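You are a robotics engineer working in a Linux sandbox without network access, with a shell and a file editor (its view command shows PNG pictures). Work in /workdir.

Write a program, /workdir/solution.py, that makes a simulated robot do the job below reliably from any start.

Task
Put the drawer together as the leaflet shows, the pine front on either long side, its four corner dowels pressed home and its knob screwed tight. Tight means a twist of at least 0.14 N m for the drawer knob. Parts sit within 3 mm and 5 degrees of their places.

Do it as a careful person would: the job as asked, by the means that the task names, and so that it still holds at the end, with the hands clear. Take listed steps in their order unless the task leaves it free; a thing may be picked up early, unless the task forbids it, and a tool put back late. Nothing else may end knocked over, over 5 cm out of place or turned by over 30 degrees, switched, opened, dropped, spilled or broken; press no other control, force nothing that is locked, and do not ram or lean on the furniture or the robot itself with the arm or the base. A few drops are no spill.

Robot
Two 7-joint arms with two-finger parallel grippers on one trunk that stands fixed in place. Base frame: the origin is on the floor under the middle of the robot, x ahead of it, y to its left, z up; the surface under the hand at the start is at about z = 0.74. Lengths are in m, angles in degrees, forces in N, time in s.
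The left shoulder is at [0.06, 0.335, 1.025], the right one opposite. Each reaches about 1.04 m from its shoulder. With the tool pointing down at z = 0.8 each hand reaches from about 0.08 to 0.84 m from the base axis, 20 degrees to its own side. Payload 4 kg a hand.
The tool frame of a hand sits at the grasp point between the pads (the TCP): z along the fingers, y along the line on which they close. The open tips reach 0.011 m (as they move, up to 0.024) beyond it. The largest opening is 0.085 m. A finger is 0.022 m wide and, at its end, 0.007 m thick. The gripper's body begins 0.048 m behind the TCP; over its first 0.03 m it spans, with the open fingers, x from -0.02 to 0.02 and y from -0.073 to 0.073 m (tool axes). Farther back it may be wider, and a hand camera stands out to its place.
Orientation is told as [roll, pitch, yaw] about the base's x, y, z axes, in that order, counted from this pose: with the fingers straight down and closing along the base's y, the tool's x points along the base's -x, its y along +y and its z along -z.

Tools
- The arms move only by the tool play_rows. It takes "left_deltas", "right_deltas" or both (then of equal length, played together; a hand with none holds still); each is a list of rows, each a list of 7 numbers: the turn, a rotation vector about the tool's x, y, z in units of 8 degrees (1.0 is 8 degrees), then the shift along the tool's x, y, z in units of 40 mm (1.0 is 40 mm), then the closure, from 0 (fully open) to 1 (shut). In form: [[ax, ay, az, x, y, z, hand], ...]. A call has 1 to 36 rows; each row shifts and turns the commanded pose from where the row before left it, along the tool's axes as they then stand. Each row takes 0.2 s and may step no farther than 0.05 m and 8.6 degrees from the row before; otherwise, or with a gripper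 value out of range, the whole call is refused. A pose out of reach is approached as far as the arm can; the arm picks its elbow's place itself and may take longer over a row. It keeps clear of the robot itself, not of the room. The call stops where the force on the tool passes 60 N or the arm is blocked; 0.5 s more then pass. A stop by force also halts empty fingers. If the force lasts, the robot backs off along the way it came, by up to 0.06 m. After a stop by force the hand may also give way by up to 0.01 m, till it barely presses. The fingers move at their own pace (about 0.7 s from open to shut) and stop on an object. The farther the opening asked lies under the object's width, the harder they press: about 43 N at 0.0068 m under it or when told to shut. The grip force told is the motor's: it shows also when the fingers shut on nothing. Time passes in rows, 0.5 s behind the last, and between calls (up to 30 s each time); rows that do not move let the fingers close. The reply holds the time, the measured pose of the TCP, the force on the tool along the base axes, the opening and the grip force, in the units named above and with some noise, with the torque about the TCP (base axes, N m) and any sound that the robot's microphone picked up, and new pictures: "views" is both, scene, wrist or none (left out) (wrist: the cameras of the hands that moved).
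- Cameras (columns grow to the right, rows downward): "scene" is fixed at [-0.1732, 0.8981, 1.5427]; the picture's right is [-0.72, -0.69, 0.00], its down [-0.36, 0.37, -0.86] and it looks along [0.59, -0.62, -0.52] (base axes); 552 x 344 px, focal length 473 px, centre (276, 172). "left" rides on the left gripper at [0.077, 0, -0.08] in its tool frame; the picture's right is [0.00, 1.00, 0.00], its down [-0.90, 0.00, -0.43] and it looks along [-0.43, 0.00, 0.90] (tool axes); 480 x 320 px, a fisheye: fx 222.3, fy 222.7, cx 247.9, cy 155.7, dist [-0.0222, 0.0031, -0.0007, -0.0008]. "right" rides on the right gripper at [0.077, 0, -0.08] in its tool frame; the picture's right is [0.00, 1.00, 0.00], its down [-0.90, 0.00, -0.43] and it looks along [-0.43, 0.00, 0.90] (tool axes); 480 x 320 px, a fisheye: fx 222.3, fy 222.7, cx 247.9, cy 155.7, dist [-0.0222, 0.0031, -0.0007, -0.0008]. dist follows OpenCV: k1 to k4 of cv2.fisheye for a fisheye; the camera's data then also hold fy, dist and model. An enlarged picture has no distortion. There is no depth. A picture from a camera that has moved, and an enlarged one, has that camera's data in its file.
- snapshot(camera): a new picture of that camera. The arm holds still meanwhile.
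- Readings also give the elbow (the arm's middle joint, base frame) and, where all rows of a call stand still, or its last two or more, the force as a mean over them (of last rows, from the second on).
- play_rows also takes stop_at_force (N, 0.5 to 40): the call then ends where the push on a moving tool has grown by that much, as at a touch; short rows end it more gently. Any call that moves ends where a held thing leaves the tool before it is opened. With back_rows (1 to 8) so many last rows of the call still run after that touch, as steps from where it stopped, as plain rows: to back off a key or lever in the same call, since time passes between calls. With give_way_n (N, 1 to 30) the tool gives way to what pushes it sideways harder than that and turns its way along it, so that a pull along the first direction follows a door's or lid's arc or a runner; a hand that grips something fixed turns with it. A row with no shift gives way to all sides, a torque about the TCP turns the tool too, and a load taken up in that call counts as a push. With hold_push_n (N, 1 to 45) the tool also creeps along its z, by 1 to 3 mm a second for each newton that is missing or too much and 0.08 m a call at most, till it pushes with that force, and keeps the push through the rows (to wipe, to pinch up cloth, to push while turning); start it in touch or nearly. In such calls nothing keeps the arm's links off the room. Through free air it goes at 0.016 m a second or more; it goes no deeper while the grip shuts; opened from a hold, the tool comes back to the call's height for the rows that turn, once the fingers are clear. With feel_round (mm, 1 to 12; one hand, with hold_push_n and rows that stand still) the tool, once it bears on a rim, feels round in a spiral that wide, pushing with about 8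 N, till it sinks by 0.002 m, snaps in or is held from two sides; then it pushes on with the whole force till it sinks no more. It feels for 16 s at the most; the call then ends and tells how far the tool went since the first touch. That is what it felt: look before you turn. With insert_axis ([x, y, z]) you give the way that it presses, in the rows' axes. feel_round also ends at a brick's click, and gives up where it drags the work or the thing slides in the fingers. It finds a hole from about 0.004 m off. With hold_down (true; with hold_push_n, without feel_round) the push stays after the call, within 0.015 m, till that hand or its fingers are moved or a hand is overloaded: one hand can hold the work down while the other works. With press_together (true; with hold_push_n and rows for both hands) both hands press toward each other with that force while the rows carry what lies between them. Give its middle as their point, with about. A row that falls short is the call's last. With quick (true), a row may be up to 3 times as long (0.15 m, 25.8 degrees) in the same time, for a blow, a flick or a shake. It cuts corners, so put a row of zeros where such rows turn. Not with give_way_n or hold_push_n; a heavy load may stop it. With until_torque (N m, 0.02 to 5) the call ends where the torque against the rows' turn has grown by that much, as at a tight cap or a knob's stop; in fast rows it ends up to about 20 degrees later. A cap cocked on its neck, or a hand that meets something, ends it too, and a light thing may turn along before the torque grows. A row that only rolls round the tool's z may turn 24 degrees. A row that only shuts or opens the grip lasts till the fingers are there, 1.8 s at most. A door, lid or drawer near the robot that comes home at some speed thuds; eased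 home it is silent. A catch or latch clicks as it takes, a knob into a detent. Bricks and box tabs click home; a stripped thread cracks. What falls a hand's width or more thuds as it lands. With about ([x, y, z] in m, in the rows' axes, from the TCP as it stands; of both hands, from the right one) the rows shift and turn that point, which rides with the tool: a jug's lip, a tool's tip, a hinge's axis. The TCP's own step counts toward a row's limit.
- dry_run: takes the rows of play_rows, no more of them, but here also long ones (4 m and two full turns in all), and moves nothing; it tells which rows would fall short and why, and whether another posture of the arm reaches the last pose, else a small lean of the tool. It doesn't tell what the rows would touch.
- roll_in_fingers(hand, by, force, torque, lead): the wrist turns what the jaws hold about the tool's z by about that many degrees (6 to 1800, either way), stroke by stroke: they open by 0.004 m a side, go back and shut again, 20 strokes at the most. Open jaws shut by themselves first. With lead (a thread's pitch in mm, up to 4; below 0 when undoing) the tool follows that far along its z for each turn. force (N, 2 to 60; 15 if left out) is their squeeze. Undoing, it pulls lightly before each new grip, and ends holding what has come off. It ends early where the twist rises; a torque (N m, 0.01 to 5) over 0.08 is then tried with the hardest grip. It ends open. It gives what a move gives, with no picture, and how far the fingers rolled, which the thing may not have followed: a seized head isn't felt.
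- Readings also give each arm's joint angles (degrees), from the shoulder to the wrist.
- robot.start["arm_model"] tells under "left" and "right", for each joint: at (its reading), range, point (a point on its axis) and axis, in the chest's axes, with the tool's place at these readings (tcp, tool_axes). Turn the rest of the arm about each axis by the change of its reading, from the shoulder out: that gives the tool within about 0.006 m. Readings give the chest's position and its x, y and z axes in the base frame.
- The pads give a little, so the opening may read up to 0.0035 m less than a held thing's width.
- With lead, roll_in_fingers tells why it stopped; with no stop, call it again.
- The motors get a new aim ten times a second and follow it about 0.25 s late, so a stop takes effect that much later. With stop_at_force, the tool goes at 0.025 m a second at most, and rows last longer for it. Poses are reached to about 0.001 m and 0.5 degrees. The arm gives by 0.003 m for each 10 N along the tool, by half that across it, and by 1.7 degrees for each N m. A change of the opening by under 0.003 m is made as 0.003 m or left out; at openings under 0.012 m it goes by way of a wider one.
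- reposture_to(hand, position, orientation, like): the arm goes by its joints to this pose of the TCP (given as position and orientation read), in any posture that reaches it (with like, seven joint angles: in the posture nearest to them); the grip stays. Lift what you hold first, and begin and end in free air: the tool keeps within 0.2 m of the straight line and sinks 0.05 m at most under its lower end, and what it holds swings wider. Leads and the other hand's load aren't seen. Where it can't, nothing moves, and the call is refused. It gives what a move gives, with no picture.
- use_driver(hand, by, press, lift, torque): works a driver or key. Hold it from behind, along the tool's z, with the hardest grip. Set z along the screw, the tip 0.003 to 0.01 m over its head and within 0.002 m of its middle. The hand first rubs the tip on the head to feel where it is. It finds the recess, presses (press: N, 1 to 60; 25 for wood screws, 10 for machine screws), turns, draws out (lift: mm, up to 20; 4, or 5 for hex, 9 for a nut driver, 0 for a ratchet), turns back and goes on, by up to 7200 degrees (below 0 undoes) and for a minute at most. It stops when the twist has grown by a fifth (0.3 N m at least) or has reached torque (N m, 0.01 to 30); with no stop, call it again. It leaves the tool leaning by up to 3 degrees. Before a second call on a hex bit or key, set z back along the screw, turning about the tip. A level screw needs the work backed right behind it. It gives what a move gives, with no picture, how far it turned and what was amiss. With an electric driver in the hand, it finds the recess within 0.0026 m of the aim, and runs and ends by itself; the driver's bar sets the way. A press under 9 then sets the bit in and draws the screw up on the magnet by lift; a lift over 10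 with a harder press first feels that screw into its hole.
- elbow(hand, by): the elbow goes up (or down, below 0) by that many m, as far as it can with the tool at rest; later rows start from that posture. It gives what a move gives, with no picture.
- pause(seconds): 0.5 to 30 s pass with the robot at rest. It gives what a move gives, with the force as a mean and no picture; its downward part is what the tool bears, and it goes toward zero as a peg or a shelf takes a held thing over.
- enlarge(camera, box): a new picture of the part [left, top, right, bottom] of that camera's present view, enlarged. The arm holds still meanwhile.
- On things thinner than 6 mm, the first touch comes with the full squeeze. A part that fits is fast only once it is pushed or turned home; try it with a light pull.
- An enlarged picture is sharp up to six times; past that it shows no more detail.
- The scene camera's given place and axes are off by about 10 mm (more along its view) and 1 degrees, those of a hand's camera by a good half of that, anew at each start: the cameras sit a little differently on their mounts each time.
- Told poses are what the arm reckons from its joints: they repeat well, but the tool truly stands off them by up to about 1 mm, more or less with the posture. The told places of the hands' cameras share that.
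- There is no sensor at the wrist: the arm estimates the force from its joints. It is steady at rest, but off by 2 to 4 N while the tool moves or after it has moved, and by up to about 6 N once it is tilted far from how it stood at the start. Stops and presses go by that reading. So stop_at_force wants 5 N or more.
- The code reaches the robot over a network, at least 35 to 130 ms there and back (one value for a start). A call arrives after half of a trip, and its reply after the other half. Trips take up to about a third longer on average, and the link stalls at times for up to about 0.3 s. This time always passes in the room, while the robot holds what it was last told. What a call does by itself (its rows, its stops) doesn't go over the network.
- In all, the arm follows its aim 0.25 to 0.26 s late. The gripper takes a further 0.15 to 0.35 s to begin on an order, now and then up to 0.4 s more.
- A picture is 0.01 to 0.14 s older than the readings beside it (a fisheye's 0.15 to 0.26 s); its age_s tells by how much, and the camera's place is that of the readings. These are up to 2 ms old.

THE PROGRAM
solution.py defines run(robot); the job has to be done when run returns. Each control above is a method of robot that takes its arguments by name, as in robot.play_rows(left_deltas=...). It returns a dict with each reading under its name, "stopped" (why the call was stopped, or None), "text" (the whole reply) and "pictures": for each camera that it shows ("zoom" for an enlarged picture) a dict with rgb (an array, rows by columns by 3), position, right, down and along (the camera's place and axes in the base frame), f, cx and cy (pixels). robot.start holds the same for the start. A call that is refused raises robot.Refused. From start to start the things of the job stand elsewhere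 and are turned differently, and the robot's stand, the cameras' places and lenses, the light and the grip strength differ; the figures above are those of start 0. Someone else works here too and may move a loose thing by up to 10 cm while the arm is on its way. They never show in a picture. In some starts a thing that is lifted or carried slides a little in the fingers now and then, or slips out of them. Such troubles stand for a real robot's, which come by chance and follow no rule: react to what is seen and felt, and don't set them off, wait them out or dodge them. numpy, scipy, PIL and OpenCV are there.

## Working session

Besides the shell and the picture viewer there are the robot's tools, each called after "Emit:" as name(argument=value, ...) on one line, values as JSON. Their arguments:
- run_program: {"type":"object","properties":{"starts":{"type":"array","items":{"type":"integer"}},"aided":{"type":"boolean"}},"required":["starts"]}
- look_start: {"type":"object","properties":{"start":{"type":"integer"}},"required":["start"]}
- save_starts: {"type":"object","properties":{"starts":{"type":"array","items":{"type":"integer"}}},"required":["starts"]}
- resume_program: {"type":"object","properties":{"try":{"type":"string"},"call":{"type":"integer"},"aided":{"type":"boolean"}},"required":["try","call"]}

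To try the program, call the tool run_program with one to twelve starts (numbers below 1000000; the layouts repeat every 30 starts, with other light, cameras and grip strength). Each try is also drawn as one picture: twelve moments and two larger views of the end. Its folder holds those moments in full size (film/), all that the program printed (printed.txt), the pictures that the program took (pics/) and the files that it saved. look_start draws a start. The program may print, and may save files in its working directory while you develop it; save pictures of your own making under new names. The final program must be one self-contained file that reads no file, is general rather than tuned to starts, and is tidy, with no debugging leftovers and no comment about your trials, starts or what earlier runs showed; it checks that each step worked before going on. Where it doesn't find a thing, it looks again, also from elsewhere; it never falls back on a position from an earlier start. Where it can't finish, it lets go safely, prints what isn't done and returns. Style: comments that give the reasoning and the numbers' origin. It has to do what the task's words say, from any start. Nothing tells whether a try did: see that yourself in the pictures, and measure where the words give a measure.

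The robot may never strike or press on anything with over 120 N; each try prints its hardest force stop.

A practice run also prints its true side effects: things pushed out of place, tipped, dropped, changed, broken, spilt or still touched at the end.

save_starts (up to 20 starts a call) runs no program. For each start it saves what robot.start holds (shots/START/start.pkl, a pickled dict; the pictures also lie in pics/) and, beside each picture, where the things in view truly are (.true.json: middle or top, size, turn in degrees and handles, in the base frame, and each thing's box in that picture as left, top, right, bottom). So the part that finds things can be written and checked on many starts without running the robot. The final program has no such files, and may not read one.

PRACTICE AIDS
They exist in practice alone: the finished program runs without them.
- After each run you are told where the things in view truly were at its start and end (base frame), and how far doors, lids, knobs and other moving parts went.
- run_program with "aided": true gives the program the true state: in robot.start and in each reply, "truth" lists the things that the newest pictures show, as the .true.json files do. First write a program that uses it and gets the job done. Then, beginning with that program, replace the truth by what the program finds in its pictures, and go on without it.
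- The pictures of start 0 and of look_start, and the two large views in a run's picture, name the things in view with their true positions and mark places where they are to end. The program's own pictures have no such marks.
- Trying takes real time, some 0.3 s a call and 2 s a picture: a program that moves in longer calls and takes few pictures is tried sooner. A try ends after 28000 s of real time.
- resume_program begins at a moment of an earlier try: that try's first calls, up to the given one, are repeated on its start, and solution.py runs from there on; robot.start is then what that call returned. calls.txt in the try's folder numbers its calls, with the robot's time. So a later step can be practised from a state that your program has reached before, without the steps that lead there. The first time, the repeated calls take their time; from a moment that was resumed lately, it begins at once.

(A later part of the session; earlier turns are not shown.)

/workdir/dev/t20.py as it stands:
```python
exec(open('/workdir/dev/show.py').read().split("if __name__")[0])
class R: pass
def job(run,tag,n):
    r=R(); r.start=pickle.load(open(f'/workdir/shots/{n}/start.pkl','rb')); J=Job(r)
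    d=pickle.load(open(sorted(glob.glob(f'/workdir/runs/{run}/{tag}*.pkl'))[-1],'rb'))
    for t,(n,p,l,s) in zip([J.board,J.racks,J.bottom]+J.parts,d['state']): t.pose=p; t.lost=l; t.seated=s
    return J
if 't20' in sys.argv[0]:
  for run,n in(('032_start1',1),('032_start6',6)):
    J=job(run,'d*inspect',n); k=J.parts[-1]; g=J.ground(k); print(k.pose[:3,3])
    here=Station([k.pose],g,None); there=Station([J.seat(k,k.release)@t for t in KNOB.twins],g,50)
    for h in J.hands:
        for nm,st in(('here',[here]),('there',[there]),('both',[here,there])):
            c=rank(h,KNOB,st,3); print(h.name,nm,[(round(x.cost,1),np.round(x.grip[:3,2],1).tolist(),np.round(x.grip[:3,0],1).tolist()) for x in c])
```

```bash
cd /workdir && cat src/g_scene.py
```

```text
# ---------------------------------------------------------------- what is where

class Mishap(Exception):
    """A step did not go as planned; the robot looks again and tries anew."""


class Part(Thing):
    """`seat`: its pose in the drawer. Heights over the seat, along its z: `entry`, where it can first
    touch the drawer, and `release`, where the fingers let go. `slot`: its place on the board, where it is sought first."""

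    def __init__(self, name, shape, seat, entry, release, slot):
        super().__init__(name, shape, None)
        self.seat, self.entry, self.release, self.slot = seat, entry * MM, release * MM, slot
        self.lost = self.seated = self.jammed = False


def kit():
    """The parts in the leaflet's order. The front goes on the robot's side, where its knob can be turned."""
    return [Part("right side", SIDE, place(0, -109, 24), 10, 0, place(135, 267, 18)),
            Part("left side", SIDE, place(0, 109, 24, 180), 10, 0, place(135, 315, 18, 180)),
            Part("back", BACK, place(64, 0, 24, 90), 24, 0, place(55, -240, 18)),
            Part("front", FRONT, place(-64, 0, 24, -90), 24, 0, place(55, -310, 9) @ turn("x", -90)),
            *[Part(f"dowel {n + 1}", DOWEL, place(64 * sx, 109 * sy, 28), 41.5, 19, place(125 + 25 * sx, 193 + 19 * sy, 16.5))
              for n, (sx, sy) in enumerate(SIGNS[2:] + SIGNS[:2])],
            *[Part(f"long divider {n + 1}", LONG, place(x, 0, 22, 90), 48, 0, place(55, y, 16)) for n, (x, y) in enumerate(((30, -160), (-30, -198)))],
            *[Part(f"short divider {n + 1}", SHORT, place(0, y, 22), 48, 0, place(-30, 201 + 38 * n, 16)) for n, y in enumerate((-76, -26, 26, 76))],
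            Part("trough", TROUGH, place(0, 0, 37, 90), 16, 6, place(150, 0, 0, 90)),
            Part("knob", KNOB, place(-82, 0, 24) @ turn("y", -90), 11, 4.8, place(-70, 160, 3))]


def corners_of(thing, margin=0.0):
    return carry(thing.pose, skin(thing.shape.bounds[None] + [[-margin], [margin]], 1.0))


def toward(azimuth, elevation):
    return (turn("z", azimuth) @ turn("y", -elevation))[:3, 0]


class Scene:
    """Keeps track of the things on the table, and moves the hands round them."""

    def __init__(self, robot):
        readings = dict(robot.start)
        self.hands = [Hand(robot, readings, name) for name in ("left", "right")]
        self.lenses = {hand: View(robot.start["pictures"][hand.name], hand, []) for hand in self.hands}
        self.parts = kit()
        self.bottom, self.board, self.racks = Thing("bottom", BOTTOM, None), Thing("board", BOARD, None), Thing("racks", RACKS, None)
        self.loads = {}     # hand: (part, its pose in the tool's frame)

    def other(self, hand):
        return self.hands[hand is self.hands[0]]

    def things(self, *left_out):
        for hand, (part, held) in self.loads.items():
            part.pose = hand.pose @ held
        return [thing for thing in [self.board, self.racks, self.bottom] + [part for part in self.parts if not part.lost] if thing not in left_out]

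    def ground(self, *left_out):
        return Ground(self.things(*left_out, *[part for part, _ in self.loads.values()]), self.board.pose)

    def drawer(self):
        return [self.bottom] + [part for part in self.parts if part.seated and isinstance(part.shape, Blocks)]

    # ---- moving

    def rest_pose(self, hand):
        return aiming([0.36, 0.42 * hand.side, 1.0], 0)

    def course(self, hand, goal, ground, width=0.0):
        """The height at which the hand and its load clear all that lies on the way to `goal`, and whether the other hand is in that way."""
        points, berth, other = hull_at(max(width, hand.width)).points, 0.03, self.other(hand)
        if hand in self.loads:
            part, held = self.loads[hand]
            points, berth = np.r_[points, carry(held, part.shape.points[::3])], 0.016
        route = np.array([hand.aim, *hand.route(hand.aim, goal)])
        height = (route[:, 2, 3] + berth - ground.gap(route, points, 2)).max()
        path = [up(max(0, height - pose[2, 3])) @ pose for pose in route[1:]] + [goal]
        return height, any(clash(other.aim, other.width, pose, points, 0.035) or arms_meet(hand, pose, other, other.aim) for pose in path)

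    def travel(self, hand, goal, width=None, yielding=True, ground=None):
        """Takes the hand over everything in the way to `goal`; the other hand steps aside if need be."""
        ground, other = ground or self.ground(), self.other(hand)
        for attempt in range(3):
            height, blocked = self.course(hand, goal, ground, width or 0.0)
            if blocked and yielding:
                self.park(other, ground)
            if width is not None and ground.gap(hand.aim, hull_at(width).points, 1) < 0:       # no room to open here
                hand.go(up(max(0, height - hand.aim[2, 3])) @ hand.aim)
            start = up(max(0, height - hand.aim[2, 3])) @ hand.aim
            stopped = hand.travel(goal, height, width=width, rest=2)
            if stopped:     # with a joint at its end, the way back is the only sure one
                self.check(hand, SHORT_OF not in stopped and stopped)
                hand.travel(start, height)
            hand.raise_elbow()
            if not stopped and (attempt == 2 or not hand.wound):
                return
            if stopped and "other arm" in stopped:
                other.raise_elbow()
                if yielding:
                    self.park(other, ground)
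            elif attempt < 2:
                self.unwind(hand)
        hand.failures.append(goal)
        raise Mishap(f"the {hand.name} arm cannot get there")

    def arrives(self, hand, vantage, ground=None):
        """Whether the open hand got to a place to look from; one of those less does no harm."""
        try:
            self.travel(hand, vantage, OPENING, ground=ground)
        except Mishap:
            return False
        return True

    def park(self, hand, ground=None):
        self.travel(hand, self.rest_pose(hand), yielding=False, ground=ground)

    def unwind(self, hand):
        """Takes up the usual posture again. On the way the tool may stray by 0.2 m and sink by 0.05 m, so that is done at the place of rest."""
        rest = self.rest_pose(hand)
        hand.travel(rest, max(rest[2, 3], hand.aim[2, 3] + 0.03))
        try:
            if hand.aim[2, 3] > rest[2, 3] - 0.04:
                hand.reposture(rest)
        except hand.robot.Refused as refusal:
            log("REFUSED", refusal)

    @staticmethod
    def check(hand, stopped):
        if stopped:
            raise Mishap(f"the {hand.name} hand was stopped: {stopped}")

    # ---- looking

    def look(self, hand, points=None):
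        """A picture by the hand's camera, enlarged round `points` (six times at most)."""
        if points is None:
            return View(hand.call("snapshot", camera=hand.name)["pictures"][hand.name], hand, self.hands)
        lens = self.lenses[hand].through(hand.pose @ hand.mount @ CAMERA)
        size = np.array(lens.image.shape[1::-1])
        pixels = np.clip(lens.project(points), 0, size)
        half = np.clip(np.ptp(pixels, axis=0).max() / 2 + 4, 40, size[1] / 2)
        middle = np.clip((pixels.min(0) + pixels.max(0)) / 2, half, size - half)
        frame = [int(corner) for corner in np.r_[middle - half, middle + half]]
        return View(hand.call("enlarge", camera=hand.name, box=frame)["pictures"]["zoom"], hand, self.hands)

    def find_bottom(self):
        """The bottom is the one light rectangle of its size on dark ground. Sought in a wide picture,
        redrawn as from straight above at 2 mm a pixel, on a table that is about 0.74 m high."""
        xs, ys, level = np.arange(0.25, 1.0, 0.002), np.arange(-0.55, 0.55, 0.002), 0.764
        points = np.stack(np.meshgrid(xs, ys, [level], indexing="ij"), -1)[:, :, 0]
        unknown = Ground([], shift(0.7, 0, level + 0.1))       # till the kit has been seen, it is taken to stand 0.1 m high everywhere
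        for hand, x, y in zip(self.hands[::-1] * 2, (0.47, 0.47, 0.55, 0.55), (-0.05, 0.05, -0.25, 0.25)):
            for mover, goal in ((self.other(hand), self.rest_pose(self.other(hand))), (hand, aiming([x, y, 1.03], 0, 25))):
                self.travel(mover, goal, OPENING, ground=unknown)
            view = self.look(hand)
            pixels = view.project(points)
            red, _, blue = np.moveaxis(view.sample(pixels), -1, 0)
            woody = (np.log(np.maximum(red - 0.5 * blue, 25)) - np.log(25)) * view.shows(pixels)
            matches, yaws = [], np.arange(-45, 46, 2)
            for yaw in yaws:
                x, y = np.tensordot(turn("z", -yaw)[:2, :2], np.mgrid[-75:76, -75:76] * 2, 1)
                rim = np.maximum(abs(x) - 70, abs(y) - 115)
                inner, outer = rim < -2, (rim > 2) & (rim < 14)
                matches.append(cv2.filter2D(woody, -1, inner / inner.sum() - outer / outer.sum()))
            yaws, places, found = yaws[np.argmax(matches, 0)].ravel(), points.reshape(-1, 3), []
            for peak in pick_apart(np.argsort(-np.max(matches, 0).ravel()), places / 0.08, 5):
                guess = Thing("bottom", BOTTOM, shift(*places[peak]) @ turn("z", yaws[peak]))
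                pose = fit([guess], [], [view], guess.pose, [4, 4, 3, 0.3, 0.3, 1.5]) @ guess.pose
                expected, share = evidence([guess.at(pose)], [], [view])
                found.append((share * (expected > 40), pose))
            share, pose = max(found, key=lambda result: result[0])
            if share > 0.55:
                return shift(*pose[:2, 3], level) @ turn("z", heading(pose[:3, 0]))
        raise Mishap("the drawer's bottom is not to be seen")

    def views_round_bottom(self, corners):
        for hand in self.hands[::-1]:
            for twist, tilt, distance in ((0, 12, 0.27), (70, 5, 0.24), (50, 45, 0.23), (0, 48, 0.25), (-50, 45, 0.23), (-70, 5, 0.24), (0, -5, 0.21)):
                pose = aiming([0, 0, 0], heading(self.bottom.middle - hand.shoulder) + twist, tilt) @ CAMERA @ turn("x", 8)
                pose[:3, 3] = self.bottom.middle - distance * pose[:3, 2]
                pose = pose @ turn("x", -8) @ inv(CAMERA)
                if strain(hand, pose) < 6 and self.arrives(hand, pose):
                    yield self.look(hand, carry(self.bottom.pose, corners * 1.2))

    def calibrate(self):
        """The cameras sit some millimetres off on their mounts, and the arms disagree by one or two.
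        Both follow from views of the bottom with the hands turned and tilted in different ways."""
        views, sightings, corners = [], [], skin(BOTTOM.bounds[None] * [1, 1, 0], 1.0)
        # Two cameras that are not yet calibrated may disagree by 25 mm, which is more than one fit bridges.
        guesses = [shift(x, y) @ self.bottom.pose for x, y in itertools.product((-0.016, 0, 0.016), repeat=2)]
        for view in self.views_round_bottom(corners):
            poses = [fit([self.bottom.at(guess)], [], [view], guess, [6, 6, 6, 0.8, 0.8, 1.2], 60) @ guess for guess in guesses]
            share, pose = max(((evidence([self.bottom.at(pose)], [], [view])[1], pose) for pose in poses), key=lambda result: result[0])
            if share > 0.65:
                views.append(view)
                sightings.append(view.project(carry(pose, corners)))
        if min(sum(view.name == hand.name for view in views) for hand in self.hands) < 3:
            raise Mishap("the cameras could not be calibrated")

        def unpack(x):      # millimetres and degrees: two mounts, the bottom, half the arms' disagreement
            left, right, bottom = (shift(*x[k:k + 3] * MM) @ spin(x[k + 3:k + 6]) for k in (0, 6, 12))
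            mounts = {"left": about(CAMERA[:3, 3], left), "right": about(CAMERA[:3, 3], right)}
            return mounts, self.bottom.pose @ bottom, {"left": x[18:] * MM, "right": -x[18:] * MM}

        def misfit(x):
            mounts, bottom, biases = unpack(x)
            cameras = [shift(*biases[view.name]) @ view.tool @ mounts[view.name] @ inv(view.tool) @ view.camera for view in views]
            errors = [view.through(camera).project(carry(bottom, corners)) - seen for view, camera, seen in zip(views, cameras, sightings)]
            return np.r_[np.ravel(errors) / 0.7, x / np.array(([6] * 3 + [1] * 3) * 2 + [20, 20, 10, 0.1, 0.1, 3] + [1.5] * 3)]

        rough = least_squares(misfit, np.zeros(21), loss="soft_l1").x
        mounts, pose, biases = unpack(least_squares(misfit, rough, loss="cauchy", f_scale=1.5).x)       # this shuts a false sighting out
        for hand in self.hands:
            hand.mount, hand.bias, hand.aim = mounts[hand.name], biases[hand.name], shift(*biases[hand.name]) @ hand.aim
        self.lay_out(shift(*pose[:3, 3]) @ turn("z", heading(pose[:3, 0])))

    def lay_out(self, pose):
        """Expects the kit on a board at `pose`; the surveys then check each part."""
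        self.board.pose = self.racks.pose = self.bottom.pose = pose
        for part in self.parts:
            part.pose = pose @ part.slot

    def register(self, views, anchors, doubt):
        """Corrects each view's camera by things whose places are known. That takes out what the arms
        misreckon in that posture: `doubt` mm, and a sixth as many degrees."""
        others = self.things(*anchors)
        return [view.through(inv(fit(anchors, others, [view], view.camera, [doubt] * 3 + [doubt / 6] * 3, 20)) @ view.camera) for view in views]

    def follow(self, anchors, riders, views):
        """Moves `riders` if the views show `anchors` clearly better a few millimetres away."""
        others = self.things(*anchors)
        motion = fit(anchors, others, views, self.bottom.pose, [2, 2, 0.01, 0.01, 0.01, 0.6])
        (_, before), (expected, after) = (evidence([thing.at(by @ thing.pose) for thing in anchors], others, views) for by in (np.eye(4), motion))
        log("  follow", anchors[0].name, dp(motion @ self.bottom.pose, self.bottom.pose), np.round([expected, before * 100, after * 100]))
        if after - before > max(0.06, 15 / (expected + 1)):
            for thing in riders:
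                thing.pose = motion @ thing.pose

    def view_from(self, centre, radius, slants, favoured):
        """A list with an enlarged picture of a region, taken from one of the directions `slants`
        by the hand that gets there best; it is empty if neither does."""
        ground, options = self.ground(), []
        for hand in self.hands if len(slants) else []:
            poses, cost = vantages(hand, centre, centre + max(0.2, 1.9 * radius) * slants, ground)
            cost += norm(poses[:, :3, 3] - hand.aim[:3, 3], axis=1) - 30 * unit((poses @ CAMERA)[:, :3, 3] - centre) @ favoured
            options += [(cost.min(), hand, poses[cost.argmin()])] if len(cost) else []
        if not options:
            return []
        _, hand, pose = min(options, key=lambda option: option[0])
        if norm((self.other(hand).aim[:3, 3] - centre)[:2]) < radius + 0.08:       # it would hide things
            self.park(self.other(hand))
        region = centre + np.vstack([circle(radius, z, 12) for z in (-0.01, min(radius / 2, 0.045))])
        return [self.look(hand, region)] if self.arrives(hand, pose, ground) else []

    def survey(self, centre, radius=0.15):
        """Looks at a region from four sides: seeks the lost parts there, and makes sure that the others are where they were."""
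        views = []
        for azimuth in (180, 270, 0, 90):
            slants = np.array([toward(azimuth + aside, elevation) for elevation in (50, 60, 70, 80) for aside in (-25, 0, 25)])
            views += self.view_from(centre, radius, slants, toward(azimuth, 55))
        if len(views) < 2:
            return
        # The board can slide on the table, and the drawer between its stops. The board's own edges lie in shadow.
        self.follow([self.racks], [self.board, self.racks, self.bottom, *self.parts], views)
        self.follow(self.drawer(), [self.bottom] + [part for part in self.parts if part.seated], views)
        views = self.register(views, [thing for thing in self.things(self.board) if isinstance(thing.shape, Blocks)], 0.6)
        near = [part for part in self.parts if not part.lost and norm((part.middle - centre)[:2]) < radius]
        self.seek([part for part in self.parts if part.lost], views)       # first, since these may lie on the others
        for part in near:
            self.confirm(part, views)
        self.seek([part for part in near if part.lost], views)

    def seek(self, parts, views):
        for part in parts:
            kin = [other for other in self.parts if other.shape is part.shape]
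            hints = [self.board.pose @ other.slot for other in kin] + [self.seat(other) for other in kin]
            pose, share = search(part, views, self.things(), self.ground(), hints)
            if isinstance(part.shape, Turned) and share > 0.35:      # too small to show well in wide pictures
                slants = np.array([toward(azimuth, elevation) for azimuth in range(0, 360, 20) for elevation in (45, 60, 75)])
                slants = slants[cast(self.things(), pose[:3, 3] + [0, 0, 3 * MM], slants)[1] < 0]
                closer = self.view_from(pose[:3, 3], 0.03, slants, [0, 0, -0.1])
                pose, share = search(part, views + closer, self.things(), self.ground(), [pose, *hints])
            if share > 0.5:
                part.pose, part.lost = pose, False

    def confirm(self, part, views):
        """Refits a part near where it should be. Parts that are there show 70 to 90 % of their edges."""
        others = self.things(part)
        pose = fit([part], others, views, part.pose, [1.5, 1.5, 1.5, 2, 1, 1], 20) @ part.pose
        expected, share = evidence([part.at(pose)], others, views)
        if expected < 5:
            return
        if share < (0.55 if len(views) > 1 and not part.seated else 0.42):
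            part.lost, part.seated = True, False
        elif not part.seated or self.off_seat(part, pose) > 3 * MM:
            part.pose, part.seated = pose, False

    def seat(self, part, height=0.0):
        return self.bottom.pose @ part.seat @ up(height)

    def height(self, part):
        return (inv(self.seat(part)) @ part.pose)[2, 3]

    def off_seat(self, part, pose, height=0.0):
        """How far the part's farthest end is from where it belongs."""
        ends = skin(part.shape.bounds[None] * ([0, 0, 1] if isinstance(part.shape, Turned) else 1), 1.0)
        return min(norm(carry(pose, ends) - carry(self.seat(part, height) @ twin, ends), axis=1).max() for twin in part.shape.twins)
```

```bash
cd /workdir && cat src/f_search.py && cat dev/t36.py dev/ed.py dev/stress.py dev/s1.py
```

```text
# ---------------------------------------------------------------- seeking a part whose place is not known

FLIPS = np.array([np.eye(4), turn("x", 180), turn("y", 180), turn("z", 180)])      # these leave a box as it is


def pick_apart(order, features, count):
    """The first `count` of `order` whose features differ by more than 1 from all those taken before."""
    taken = []
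    while len(order) and len(taken) < count:
        taken.append(order[0])
        order = order[norm(features[order] - features[order[0]], axis=1) > 1]
    return np.array(taken, int)


class Sketch:
    """The straight edges of a picture that no known thing accounts for."""
    BINS = 12       # of direction

    def __init__(self, view, known):
        self.view = view
        logs = np.log(cv2.GaussianBlur(view.image, None, 0.8) + 25)
        layers = (logs.mean(2) - 3.2) * 104, (logs[..., 0] - logs[..., 2]) * 170 + 100       # brightness and warmth
        found = [cv2.createLineSegmentDetector().detect(layer.clip(0, 255).astype(np.uint8))[0] for layer in layers]
        segments = np.vstack([np.zeros((0, 2, 2))] + [lines.reshape(-1, 2, 2) + 0.5 for lines in found if lines is not None])
        segments = segments[norm(segments[:, 1] - segments[:, 0], axis=1) > 8]
        edges = Edges(view, known, [])
        self.known = self.nearness(edges.middle[:, None] + edges.along[:, None] * [[-0.6], [0.6]], 2.0)
        samples, along = np.linspace(segments[:, 0], segments[:, 1], 7), segments[:, 1] - segments[:, 0]
        rays = self.rays(samples[3])
        self.segments = segments[(self.read(self.known, samples, along).mean(0) < 0.5) & (cast(view.hands, view.eye, rays)[1] < 0)]
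        self.fresh = self.nearness(self.segments, 2.5)

    def direction(self, along):
        return np.round(np.arctan2(along[..., 1], along[..., 0]) * self.BINS / np.pi).astype(int) % self.BINS

    def nearness(self, segments, tolerance):
        """For each direction a map: 1 on the segments that run about that way, falling off over `tolerance` pixels."""
        maps = np.ones((self.BINS, *self.view.image.shape[:2]), np.uint8)
        for (a, b), direction in zip((segments * 16 - 8).astype(int).tolist(), self.direction(segments[:, 1] - segments[:, 0])):
            for k in (-1, 0, 1):
                cv2.line(maps[(direction + k) % self.BINS], a, b, 0, shift=4)
        return np.exp(-0.5 * (np.array([cv2.distanceTransform(m, cv2.DIST_L2, 3) for m in maps]).clip(0, 50) / tolerance) ** 2)

    def read(self, maps, pixels, along):
        u, v = np.moveaxis(np.clip(pixels, 0, np.array(maps.shape[:0:-1]) - 1).astype(int), -1, 0)
        return maps[self.direction(along), v, u] * self.view.shows(pixels)

    def rays(self, pixels):
        lens = self.view.picture
        flat = (pixels - [lens["cx"], lens["cy"]]) / lens["f"]
        return unit(np.concatenate([flat, np.ones_like(flat[..., :1])], -1)) @ self.view.camera[:3, :3].T

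    def support(self, points, directions):
        pixels = self.view.project(points)
        return self.read(self.fresh, pixels, self.view.project(points + 0.002 * directions) - pixels)


def lines_in_space(sketches, ground):
    """Stretches of line over the table on which the unexplained edges of two or more pictures agree."""
    found = [np.zeros((0, 2, 3))]
    for a, b in itertools.permutations(sketches, 2):
        rays, others = a.rays(a.segments), b.rays(b.segments)
        own, planes = (unit(np.cross(r[:, 0], r[:, 1])) for r in (rays, others))
        reach = (planes @ (b.view.eye - a.view.eye))[:, None] / (np.einsum("nek,mk->nme", rays, planes) + 1e-9)
        ends = (a.view.eye + reach[..., None] * rays[:, None])[(reach > 0.1).all(2) & (reach < 0.7).all(2) & (abs(own @ planes.T) < 0.985)]
        height = ends[..., 2] - ground.table
        found.append(ends[(height > -0.004).all(1) & (height < 0.13).all(1) & (abs(norm(ends[:, 1] - ends[:, 0], axis=1) - 0.13) < 0.11)])
    ends = np.vstack(found)
    ends = ends[ground.height(ends.mean(1), 3) < ends[..., 2].mean(1) + 0.004]
    along = ends[:, 1] - ends[:, 0]
    support = np.sort([sketch.support(np.linspace(ends[:, 0], ends[:, 1], 9), unit(along)).mean(0) for sketch in sketches], axis=0)
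    score = support[:-1].sum(0) ** 2 * norm(along, axis=1) ** 0.7
    return ends[pick_apart(np.argsort(-score), np.c_[ends.mean(1), abs(along) / 2] / 0.004, 50)]


def framed(points, x_axes, rolls):
    """Poses at `points` with these x axes, rolled about them by `rolls` radians."""
    level = unit(np.cross([0.001, 0.002, 1], x_axes))
    y_axes = level * np.cos(rolls)[:, None] + np.cross(x_axes, level) * np.sin(rolls)[:, None]
    poses = np.tile(np.eye(4), (len(points), 1, 1))
    poses[:, :3] = np.stack([x_axes, y_axes, np.cross(x_axes, y_axes), points], -1)
    return poses


def guesses_by_edges(shape, sketches, ground):
    """Lays the long edges of `shape` on lines in space at random, then breeds the poses that match best."""
    random, count = np.random.default_rng(0), 120000
    lines = lines_in_space(sketches, ground)
    if not len(lines):
        return []
    lines = lines[(random.random(count) ** 1.5 * len(lines)).astype(int)]
    poses = framed(lines.mean(1), unit(lines[:, 1] - lines[:, 0]) * random.choice([-1, 1], (count, 1)), random.uniform(0, 2 * np.pi, count))
    spots = shape.bounds[1] * random.choice([-1, 1], (count, 3))
    spots[:, 0] = random.uniform(-1, 1, count) * np.maximum(shape.bounds[1, 0] - norm(lines[:, 1] - lines[:, 0], axis=1) / 2, 0.004)
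    poses[:, :3, 3] -= np.einsum("nij,nj->ni", poses[:, :3, :3], spots)

    lengths = norm(shape.lines[:, 1] - shape.lines[:, 0], axis=1)
    which = np.repeat(np.arange(len(lengths)), np.round(np.sqrt(lengths / (6 * MM)) * (lengths > 5 * MM)).astype(int))
    along = shape.lines[which, 1] - shape.lines[which, 0]
    part = (np.arange(len(which)) - np.searchsorted(which, which) + 0.5) / np.bincount(which)[which]
    points, faces, weight = shape.lines[which, 0] + along * part[:, None], shape.corners[which], np.sqrt(lengths[which])

    def rate(batch):
        places, directions, score = carry_all(batch, points), unit(along) @ batch[:, :3, :3].transpose(0, 2, 1), 0
        for sketch in sketches:
            eyes = np.einsum("ni,nij->nj", sketch.view.eye - batch[:, :3, 3], batch[:, :3, :3])
            facing = (np.einsum("nj,pfj->npf", eyes, faces) > np.einsum("pj,pfj->pf", points, faces)).any(2)
            score = score + (sketch.support(places, directions) * facing) @ weight
        return score

    corners = skin(shape.bounds[None], 1.0)
    for size, kept in ((1.0, 400), (0.7, 200), (0.5, 120), (0.3, 60), (0.0, 14)):
        poses = poses[carry_all(poses, corners)[..., 2].min(1) > ground.table - 0.005]
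        poses = poses[:60000][ground.bears(poses[:60000], points[::3], 0.008)][:30000]
        if not len(poses):
            return []
        scores = np.concatenate([rate(poses[first:first + 2000]) for first in range(0, len(poses), 2000)])
        features = np.c_[poses[:, :3, 3] / 0.005, poses[:, :3, 0] / 0.05, poses[:, :3, 1] / 0.2]
        poses = poses[pick_apart(np.argsort(-scores)[:4000], features, kept)]
        if size:
            steps = np.tile(np.eye(4), (len(poses), 20, 1, 1))
            noise = random.normal(size=(len(poses), 16, 6)) * size
            steps[:, 4:, :3, :3] = Rotation.from_rotvec((noise[..., 3:] * [0.1, 0.015, 0.015]).reshape(-1, 3)).as_matrix().reshape(-1, 16, 3, 3)
            steps[:, 4:, :3, 3], steps[:, :4] = noise[..., :3] * [4 * MM, 1.2 * MM, 1.2 * MM], FLIPS
            poses = (poses[:, None] @ steps).reshape(-1, 4, 4)
    return list(poses)


def colour_layer(shape, view, known):
    """A view that shows how yellow things are (for the knob), or how much redder than what lies round them (for a dowel)."""
    red, green, blue = np.moveaxis(np.log(cv2.GaussianBlur(view.image, None, 1.5) + 12), -1, 0)
    if shape is KNOB:
        layer = green - blue - 0.7 * (red - green)
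        layer -= np.median(layer)
    else:
        layer = (red - green - 0.4 * (green - blue)) * 200 + 100
        width = int(view.picture["f"] * 0.036) * 2 + 1      # three dowels, from 0.25 m
        layer = (layer - cv2.medianBlur(layer.clip(0, 255).astype(np.uint8), width)) / 40
    for thing in known:
        for block in np.r_[thing.shape.boxes, thing.shape.pegs] if thing.shape.stuff == shape.stuff else []:
            if np.ptp(block[:, 2]) > 5 * MM:        # all but the trough's floor
                outline = view.project(carry(thing.pose, skin(block[None] + [[-MM], [MM]], 1.0)))
                cv2.fillConvexPoly(layer, cv2.convexHull(outline.clip(-3000, 3000).astype(np.int32)), 0.0)
    view = copy(view)
    view.image = np.dstack([np.clip(layer, -0.5, 0.5)] * 3)       # so that no single view decides
    return view


def in_walls(points, known):
    """Which points lie in a wall or its grooves. These are as dark and as wide as a dowel."""
    walls = [thing for thing in known if thing.shape in (SIDE, BACK, FRONT)]
    return sum((inside(wall.shape.bounds[None], carry(inv(wall.pose), points), MM) for wall in walls), np.zeros(np.shape(points)[:-1])) > 0


def guesses_by_colour(shape, views, known, ground):
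    """Finds the places in space that have the colour of the knob, or of a dowel, in all views."""
    layers = [colour_layer(shape, view, known) for view in views]

    def colour(points):
        """The mean over the views but the worst, in which the thing may be hidden."""
        pixels = [view.project(points) for view in layers]
        seen = np.sort([view.sample(p)[..., 0] * view.shows(p) for view, p in zip(layers, pixels)], axis=0)
        return (seen[len(views) > 2:].mean(0) + 0.3 * seen[0]) * ~in_walls(points, known)

    middle = np.mean([view.eye + view.camera[:3, 2] * (ground.table + 0.04 - view.eye[2]) / view.camera[2, 2] for view in views], 0)
    grid = np.mgrid[-0.2:0.2:0.003, -0.2:0.2:0.003, 0.003:0.1:0.003].reshape(3, -1).T + [*middle[:2], ground.table]
    grid = grid[(grid[:, 2] > ground.height(grid, 3)) & (grid[:, 2] < ground.height(grid, 2) + 0.025)]
    grid = grid[:len(grid) // 100 * 100].reshape(-1, 100, 3)
    scores, grid = colour(grid).ravel(), grid.reshape(-1, 3)
    peaks = grid[pick_apart(np.argsort(-scores)[:6000], grid / 0.025, 4 if shape is KNOB else 16)]
    if shape is DOWEL:
        random, count = np.random.default_rng(0), 6000 * len(peaks)
        axes = unit(random.normal(size=(count, 3)) * np.c_[np.ones((count, 2)), random.choice([0, 1], count)])       # half of them level
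        middles = np.repeat(peaks, 6000, 0) + axes * random.uniform(-0.02, 0.02, (count, 1)) + random.normal(size=(count, 3)) * 2 * MM
        poses = framed(middles, axes, np.zeros(count)) @ turn("y", 90)
        rated = np.concatenate([colour(carry_all(some, np.linspace([0, 0, -0.02], [0, 0, 0.02], 11))).mean(1) for some in np.split(poses, len(peaks))])
        return list(poses[pick_apart(np.argsort(-rated)[:20000], np.c_[middles / 0.02, abs(axes) / 0.5], 14)])
    # The knob stands on either end, or lies with its axis 70 degrees from upright.
    tilts, found = [(0, 0), (0, 180), *itertools.product(range(0, 360, 30), [70]), *itertools.product(range(0, 360, 60), (35, 110))], []
    for peak in peaks:
        near = grid[(norm(grid - peak, axis=1) < 0.02) & (scores > 0.8 * scores[norm(grid - peak, axis=1) < 0.02].max())].mean(0)
        poses = np.array([shift(*near) @ turn("z", azimuth) @ turn("y", tilt) @ up(-2 * MM) for azimuth, tilt in tilts])
        poses[:, 2, 3] -= np.clip(ground.gap(poses, shape.points), -8 * MM, 8 * MM)
        found += list(poses)
    return found


def search(part, views, known, ground, hints=()):
    """The pose of `part` that best explains what the views show beyond the known things, and the share of its edges seen.
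    `hints` are slots and holes, where it may stand although that is inside the ground."""
    shape, sketches = part.shape, [Sketch(view, known) for view in views]

    def judged(pose, doubt):
        thing = part.at(fit([part.at(pose)], known, views, pose, doubt, 20) @ pose)
        seen = expected = 0.0
        for sketch in sketches:
            edges = Edges(sketch.view, [thing], known)
            weight = edges.weight * (1 - sketch.read(sketch.known, edges.middle, edges.along))
            seen, expected = seen + edges.shown() @ weight, expected + weight.sum()
        possible = ground.bears(thing.pose[None], shape.points, 0.004)[0] and not in_walls(thing.middle, known) or any(
            norm((inv(hint) @ thing.pose)[:2, 3]) < 3 * MM and abs(hint[:3, 2] @ thing.pose[:3, 2]) > 0.98 for hint in hints)
        return (seen - 0.5 * expected) * possible, seen / (expected + 1e-9) * possible, thing.pose

    if isinstance(shape, Turned):
        results = [judged(pose, [3, 3, 3, 10, 10, 0.01]) for pose in [*hints, *guesses_by_colour(shape, views, known, ground)]]
        flips = FLIPS[:1]
    else:
        results = [judged(pose, [3, 1.5, 1.5, 4, 1, 1]) for pose in [*hints, *guesses_by_edges(shape, sketches, ground)]]
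        flips = FLIPS
    if not results:
        return None, 0.0
    best = max(results, key=lambda result: result[0])[2]
    score, share, pose = max(results + [judged(best @ flip, [4, 1, 1, 2, 0.5, 0.5]) for flip in flips], key=lambda result: result[0])
    return pose, share * (score > 3 or share < 0.6)


def wrong_way_round(part, others, views):
    """Whether a panel's grooves and notches are clearly elsewhere than they are believed to be."""
    if isinstance(part.shape, Turned):
        return False
    scores = [expected * (share - 0.5) for expected, share in (evidence([part.at(part.pose @ flip)], others, views) for flip in FLIPS)]
    return max(scores) > scores[0] + 4
exec(open('/workdir/dev/t20.py').read().split("if 't20'")[0])
J=job('039_start16','d024',16); p=J.parts[4]; B=J.bottom.middle
for pos,yaw in (((-75,-129,-6),97),((33,-87,3),172),((55,20,3),90),((-55,0,3),90),((0,100,3),0),((55,81,3),90),((45,70,3),60),((75,0,-6),90),((-30,220,-6),0),((55,-180,-6),0),((-108.5,0,-21),90)):
    p.pose=shift(*B+np.array(pos)*MM)@turn('z',yaw)@turn('y',90); t=time.time(); g,r=J.ground(),J.ground(p)
    c=cheapest(c for h in J.hands for c in rank(h,DOWEL,[lying(p,r)],1,.2))
    S=strokes_into_open(p,r,J.hands); s=cheapest(s for h in J.hands for s in shoves(h,p,S,g,r)); t=time.time()-t
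    o=None
    if s:
        q=p.at(shift(*s.stroke*.9)@p.pose); o=cheapest(c for h in J.hands for c in rank(h,DOWEL,[lying(q,r)],1,.2))
    print(pos,yaw,'grip',c and round(c.cost,1),'|',s and (round(s.cost,1),s.hand.name,s.width,s.on_top,(s.stroke*1e3).round()[:2],s.tool[:3,2].round(1)),'then',o and round(o.cost,1),round(t,1))
def sub(f,a,b,n=1):
    s=open(f).read(); assert s.count(a)==n,(f,a,s.count(a)); open(f,'w').write(s.replace(a,b))
def cut(f,a,b,new):
    s=open(f).read(); i=s.index(a); j=s.index(b,i) if b else len(s); open(f,'w').write(s[:i]+new+s[j:])
A,B,C,D,E,F,G,H=['/workdir/src/'+n+'.py' for n in'a_geom b_hand c_shapes d_vision e_plan f_search g_scene h_job'.split()]
# development harness: drops parts on purpose by opening the jaws on the way
_rows=Hand.rows
def rows(self,goals,step,degrees):
    r,a=_rows(self,goals,step,degrees)
    if ST.get('drop') is not None and len(r)>3:
        k=int(ST['drop']*(len(r)-3)); ST['drop']=None; ST['dropped']=True
        for row in r[k:]: row[6]=float(np.clip(1-(self.width+.012)/OPENING,0,1))
        del r[k+4:]; del a[k+5:]
    return r,a
Hand.rows=rows
_put=Job.put_in
def put_in(J,p,c):
    if ST['drops'].get(p.name,0)>0:
        ST['drops'][p.name]-=1; ST['drop']=f=ST['rng'].random(); h=c.hand
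        twin=inv(J.seat(p,p.release))@c.tools[-1]@inv(c.grip); goal=J.seat(p,p.entry+.016)@twin@inv(J.loads[h][1])
        h.travel(goal,J.course(h,goal,J.ground())[0]); ST['drop']=None
        J.things(); log('DROP',p.name,round(f,2),(p.middle-J.bottom.middle)*1e3); h.jaws(0)
        raise Mishap('dropped')
    return _put(J,p,c)
Job.put_in=put_in
def stress(J,drops,seed,last='knob'):
    ST['drops']=drops; ST['rng']=np.random.default_rng(seed); skipped=[]; tries=dict.fromkeys(J.parts,0); budget={p:7+4*drops.get(p.name,0) for p in J.parts}
    todo=J.parts[:[p.name for p in J.parts].index(last)+1]
    while True:
        p=next((p for p in todo if not p.seated and p not in skipped),None)
        if p is None: break
        tries[p]+=1
        if tries[p]>budget[p]:
            skipped.append(p); log('SKIP',p.name,desc(p.pose),p.lost,keep(J,'skip',[])); print('SKIP',p.name)
            if p.shape not in (DOWEL,SHORT,TROUGH,KNOB): break
            continue
        try:
            if p.lost: raise Mishap('not found')
            J.install(p)
        except Mishap as m:
            if 'no room' in str(m): tries[p]+=budget[p]/2
            try: J.recover(p); tries[p]+=3*p.lost
            except Mishap as m2: log('FURTHER',m2)
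            T=[t for t in ST['truth'] if p.name.split()[0] in t['name']]
            log('  now',p.name,p.lost,(p.middle-J.bottom.middle)*1e3,'truth',[(np.array(t['centre'])-J.bottom.middle).round(3).tolist() for t in T if norm(np.array(t['centre'])-p.middle)<.03 or p.lost])
    J.free_hands()
    for h in J.hands: J.park(h)
    print('left:',[p.name for p in todo if not p.seated])
def guarded(f):
    def g(robot):
        try: f(robot)
        except Exception: log(traceback.format_exc()); print(traceback.format_exc()[-600:])
        log('END')
    return g
@guarded
def run(robot):
    J=Job(robot); J.prepare(); seed=int(abs(robot.start['left_position'][0])*1e4)
    stress(J,{f'dowel {n}':2 for n in (1,2,3,4)},seed,'dowel 4')
```

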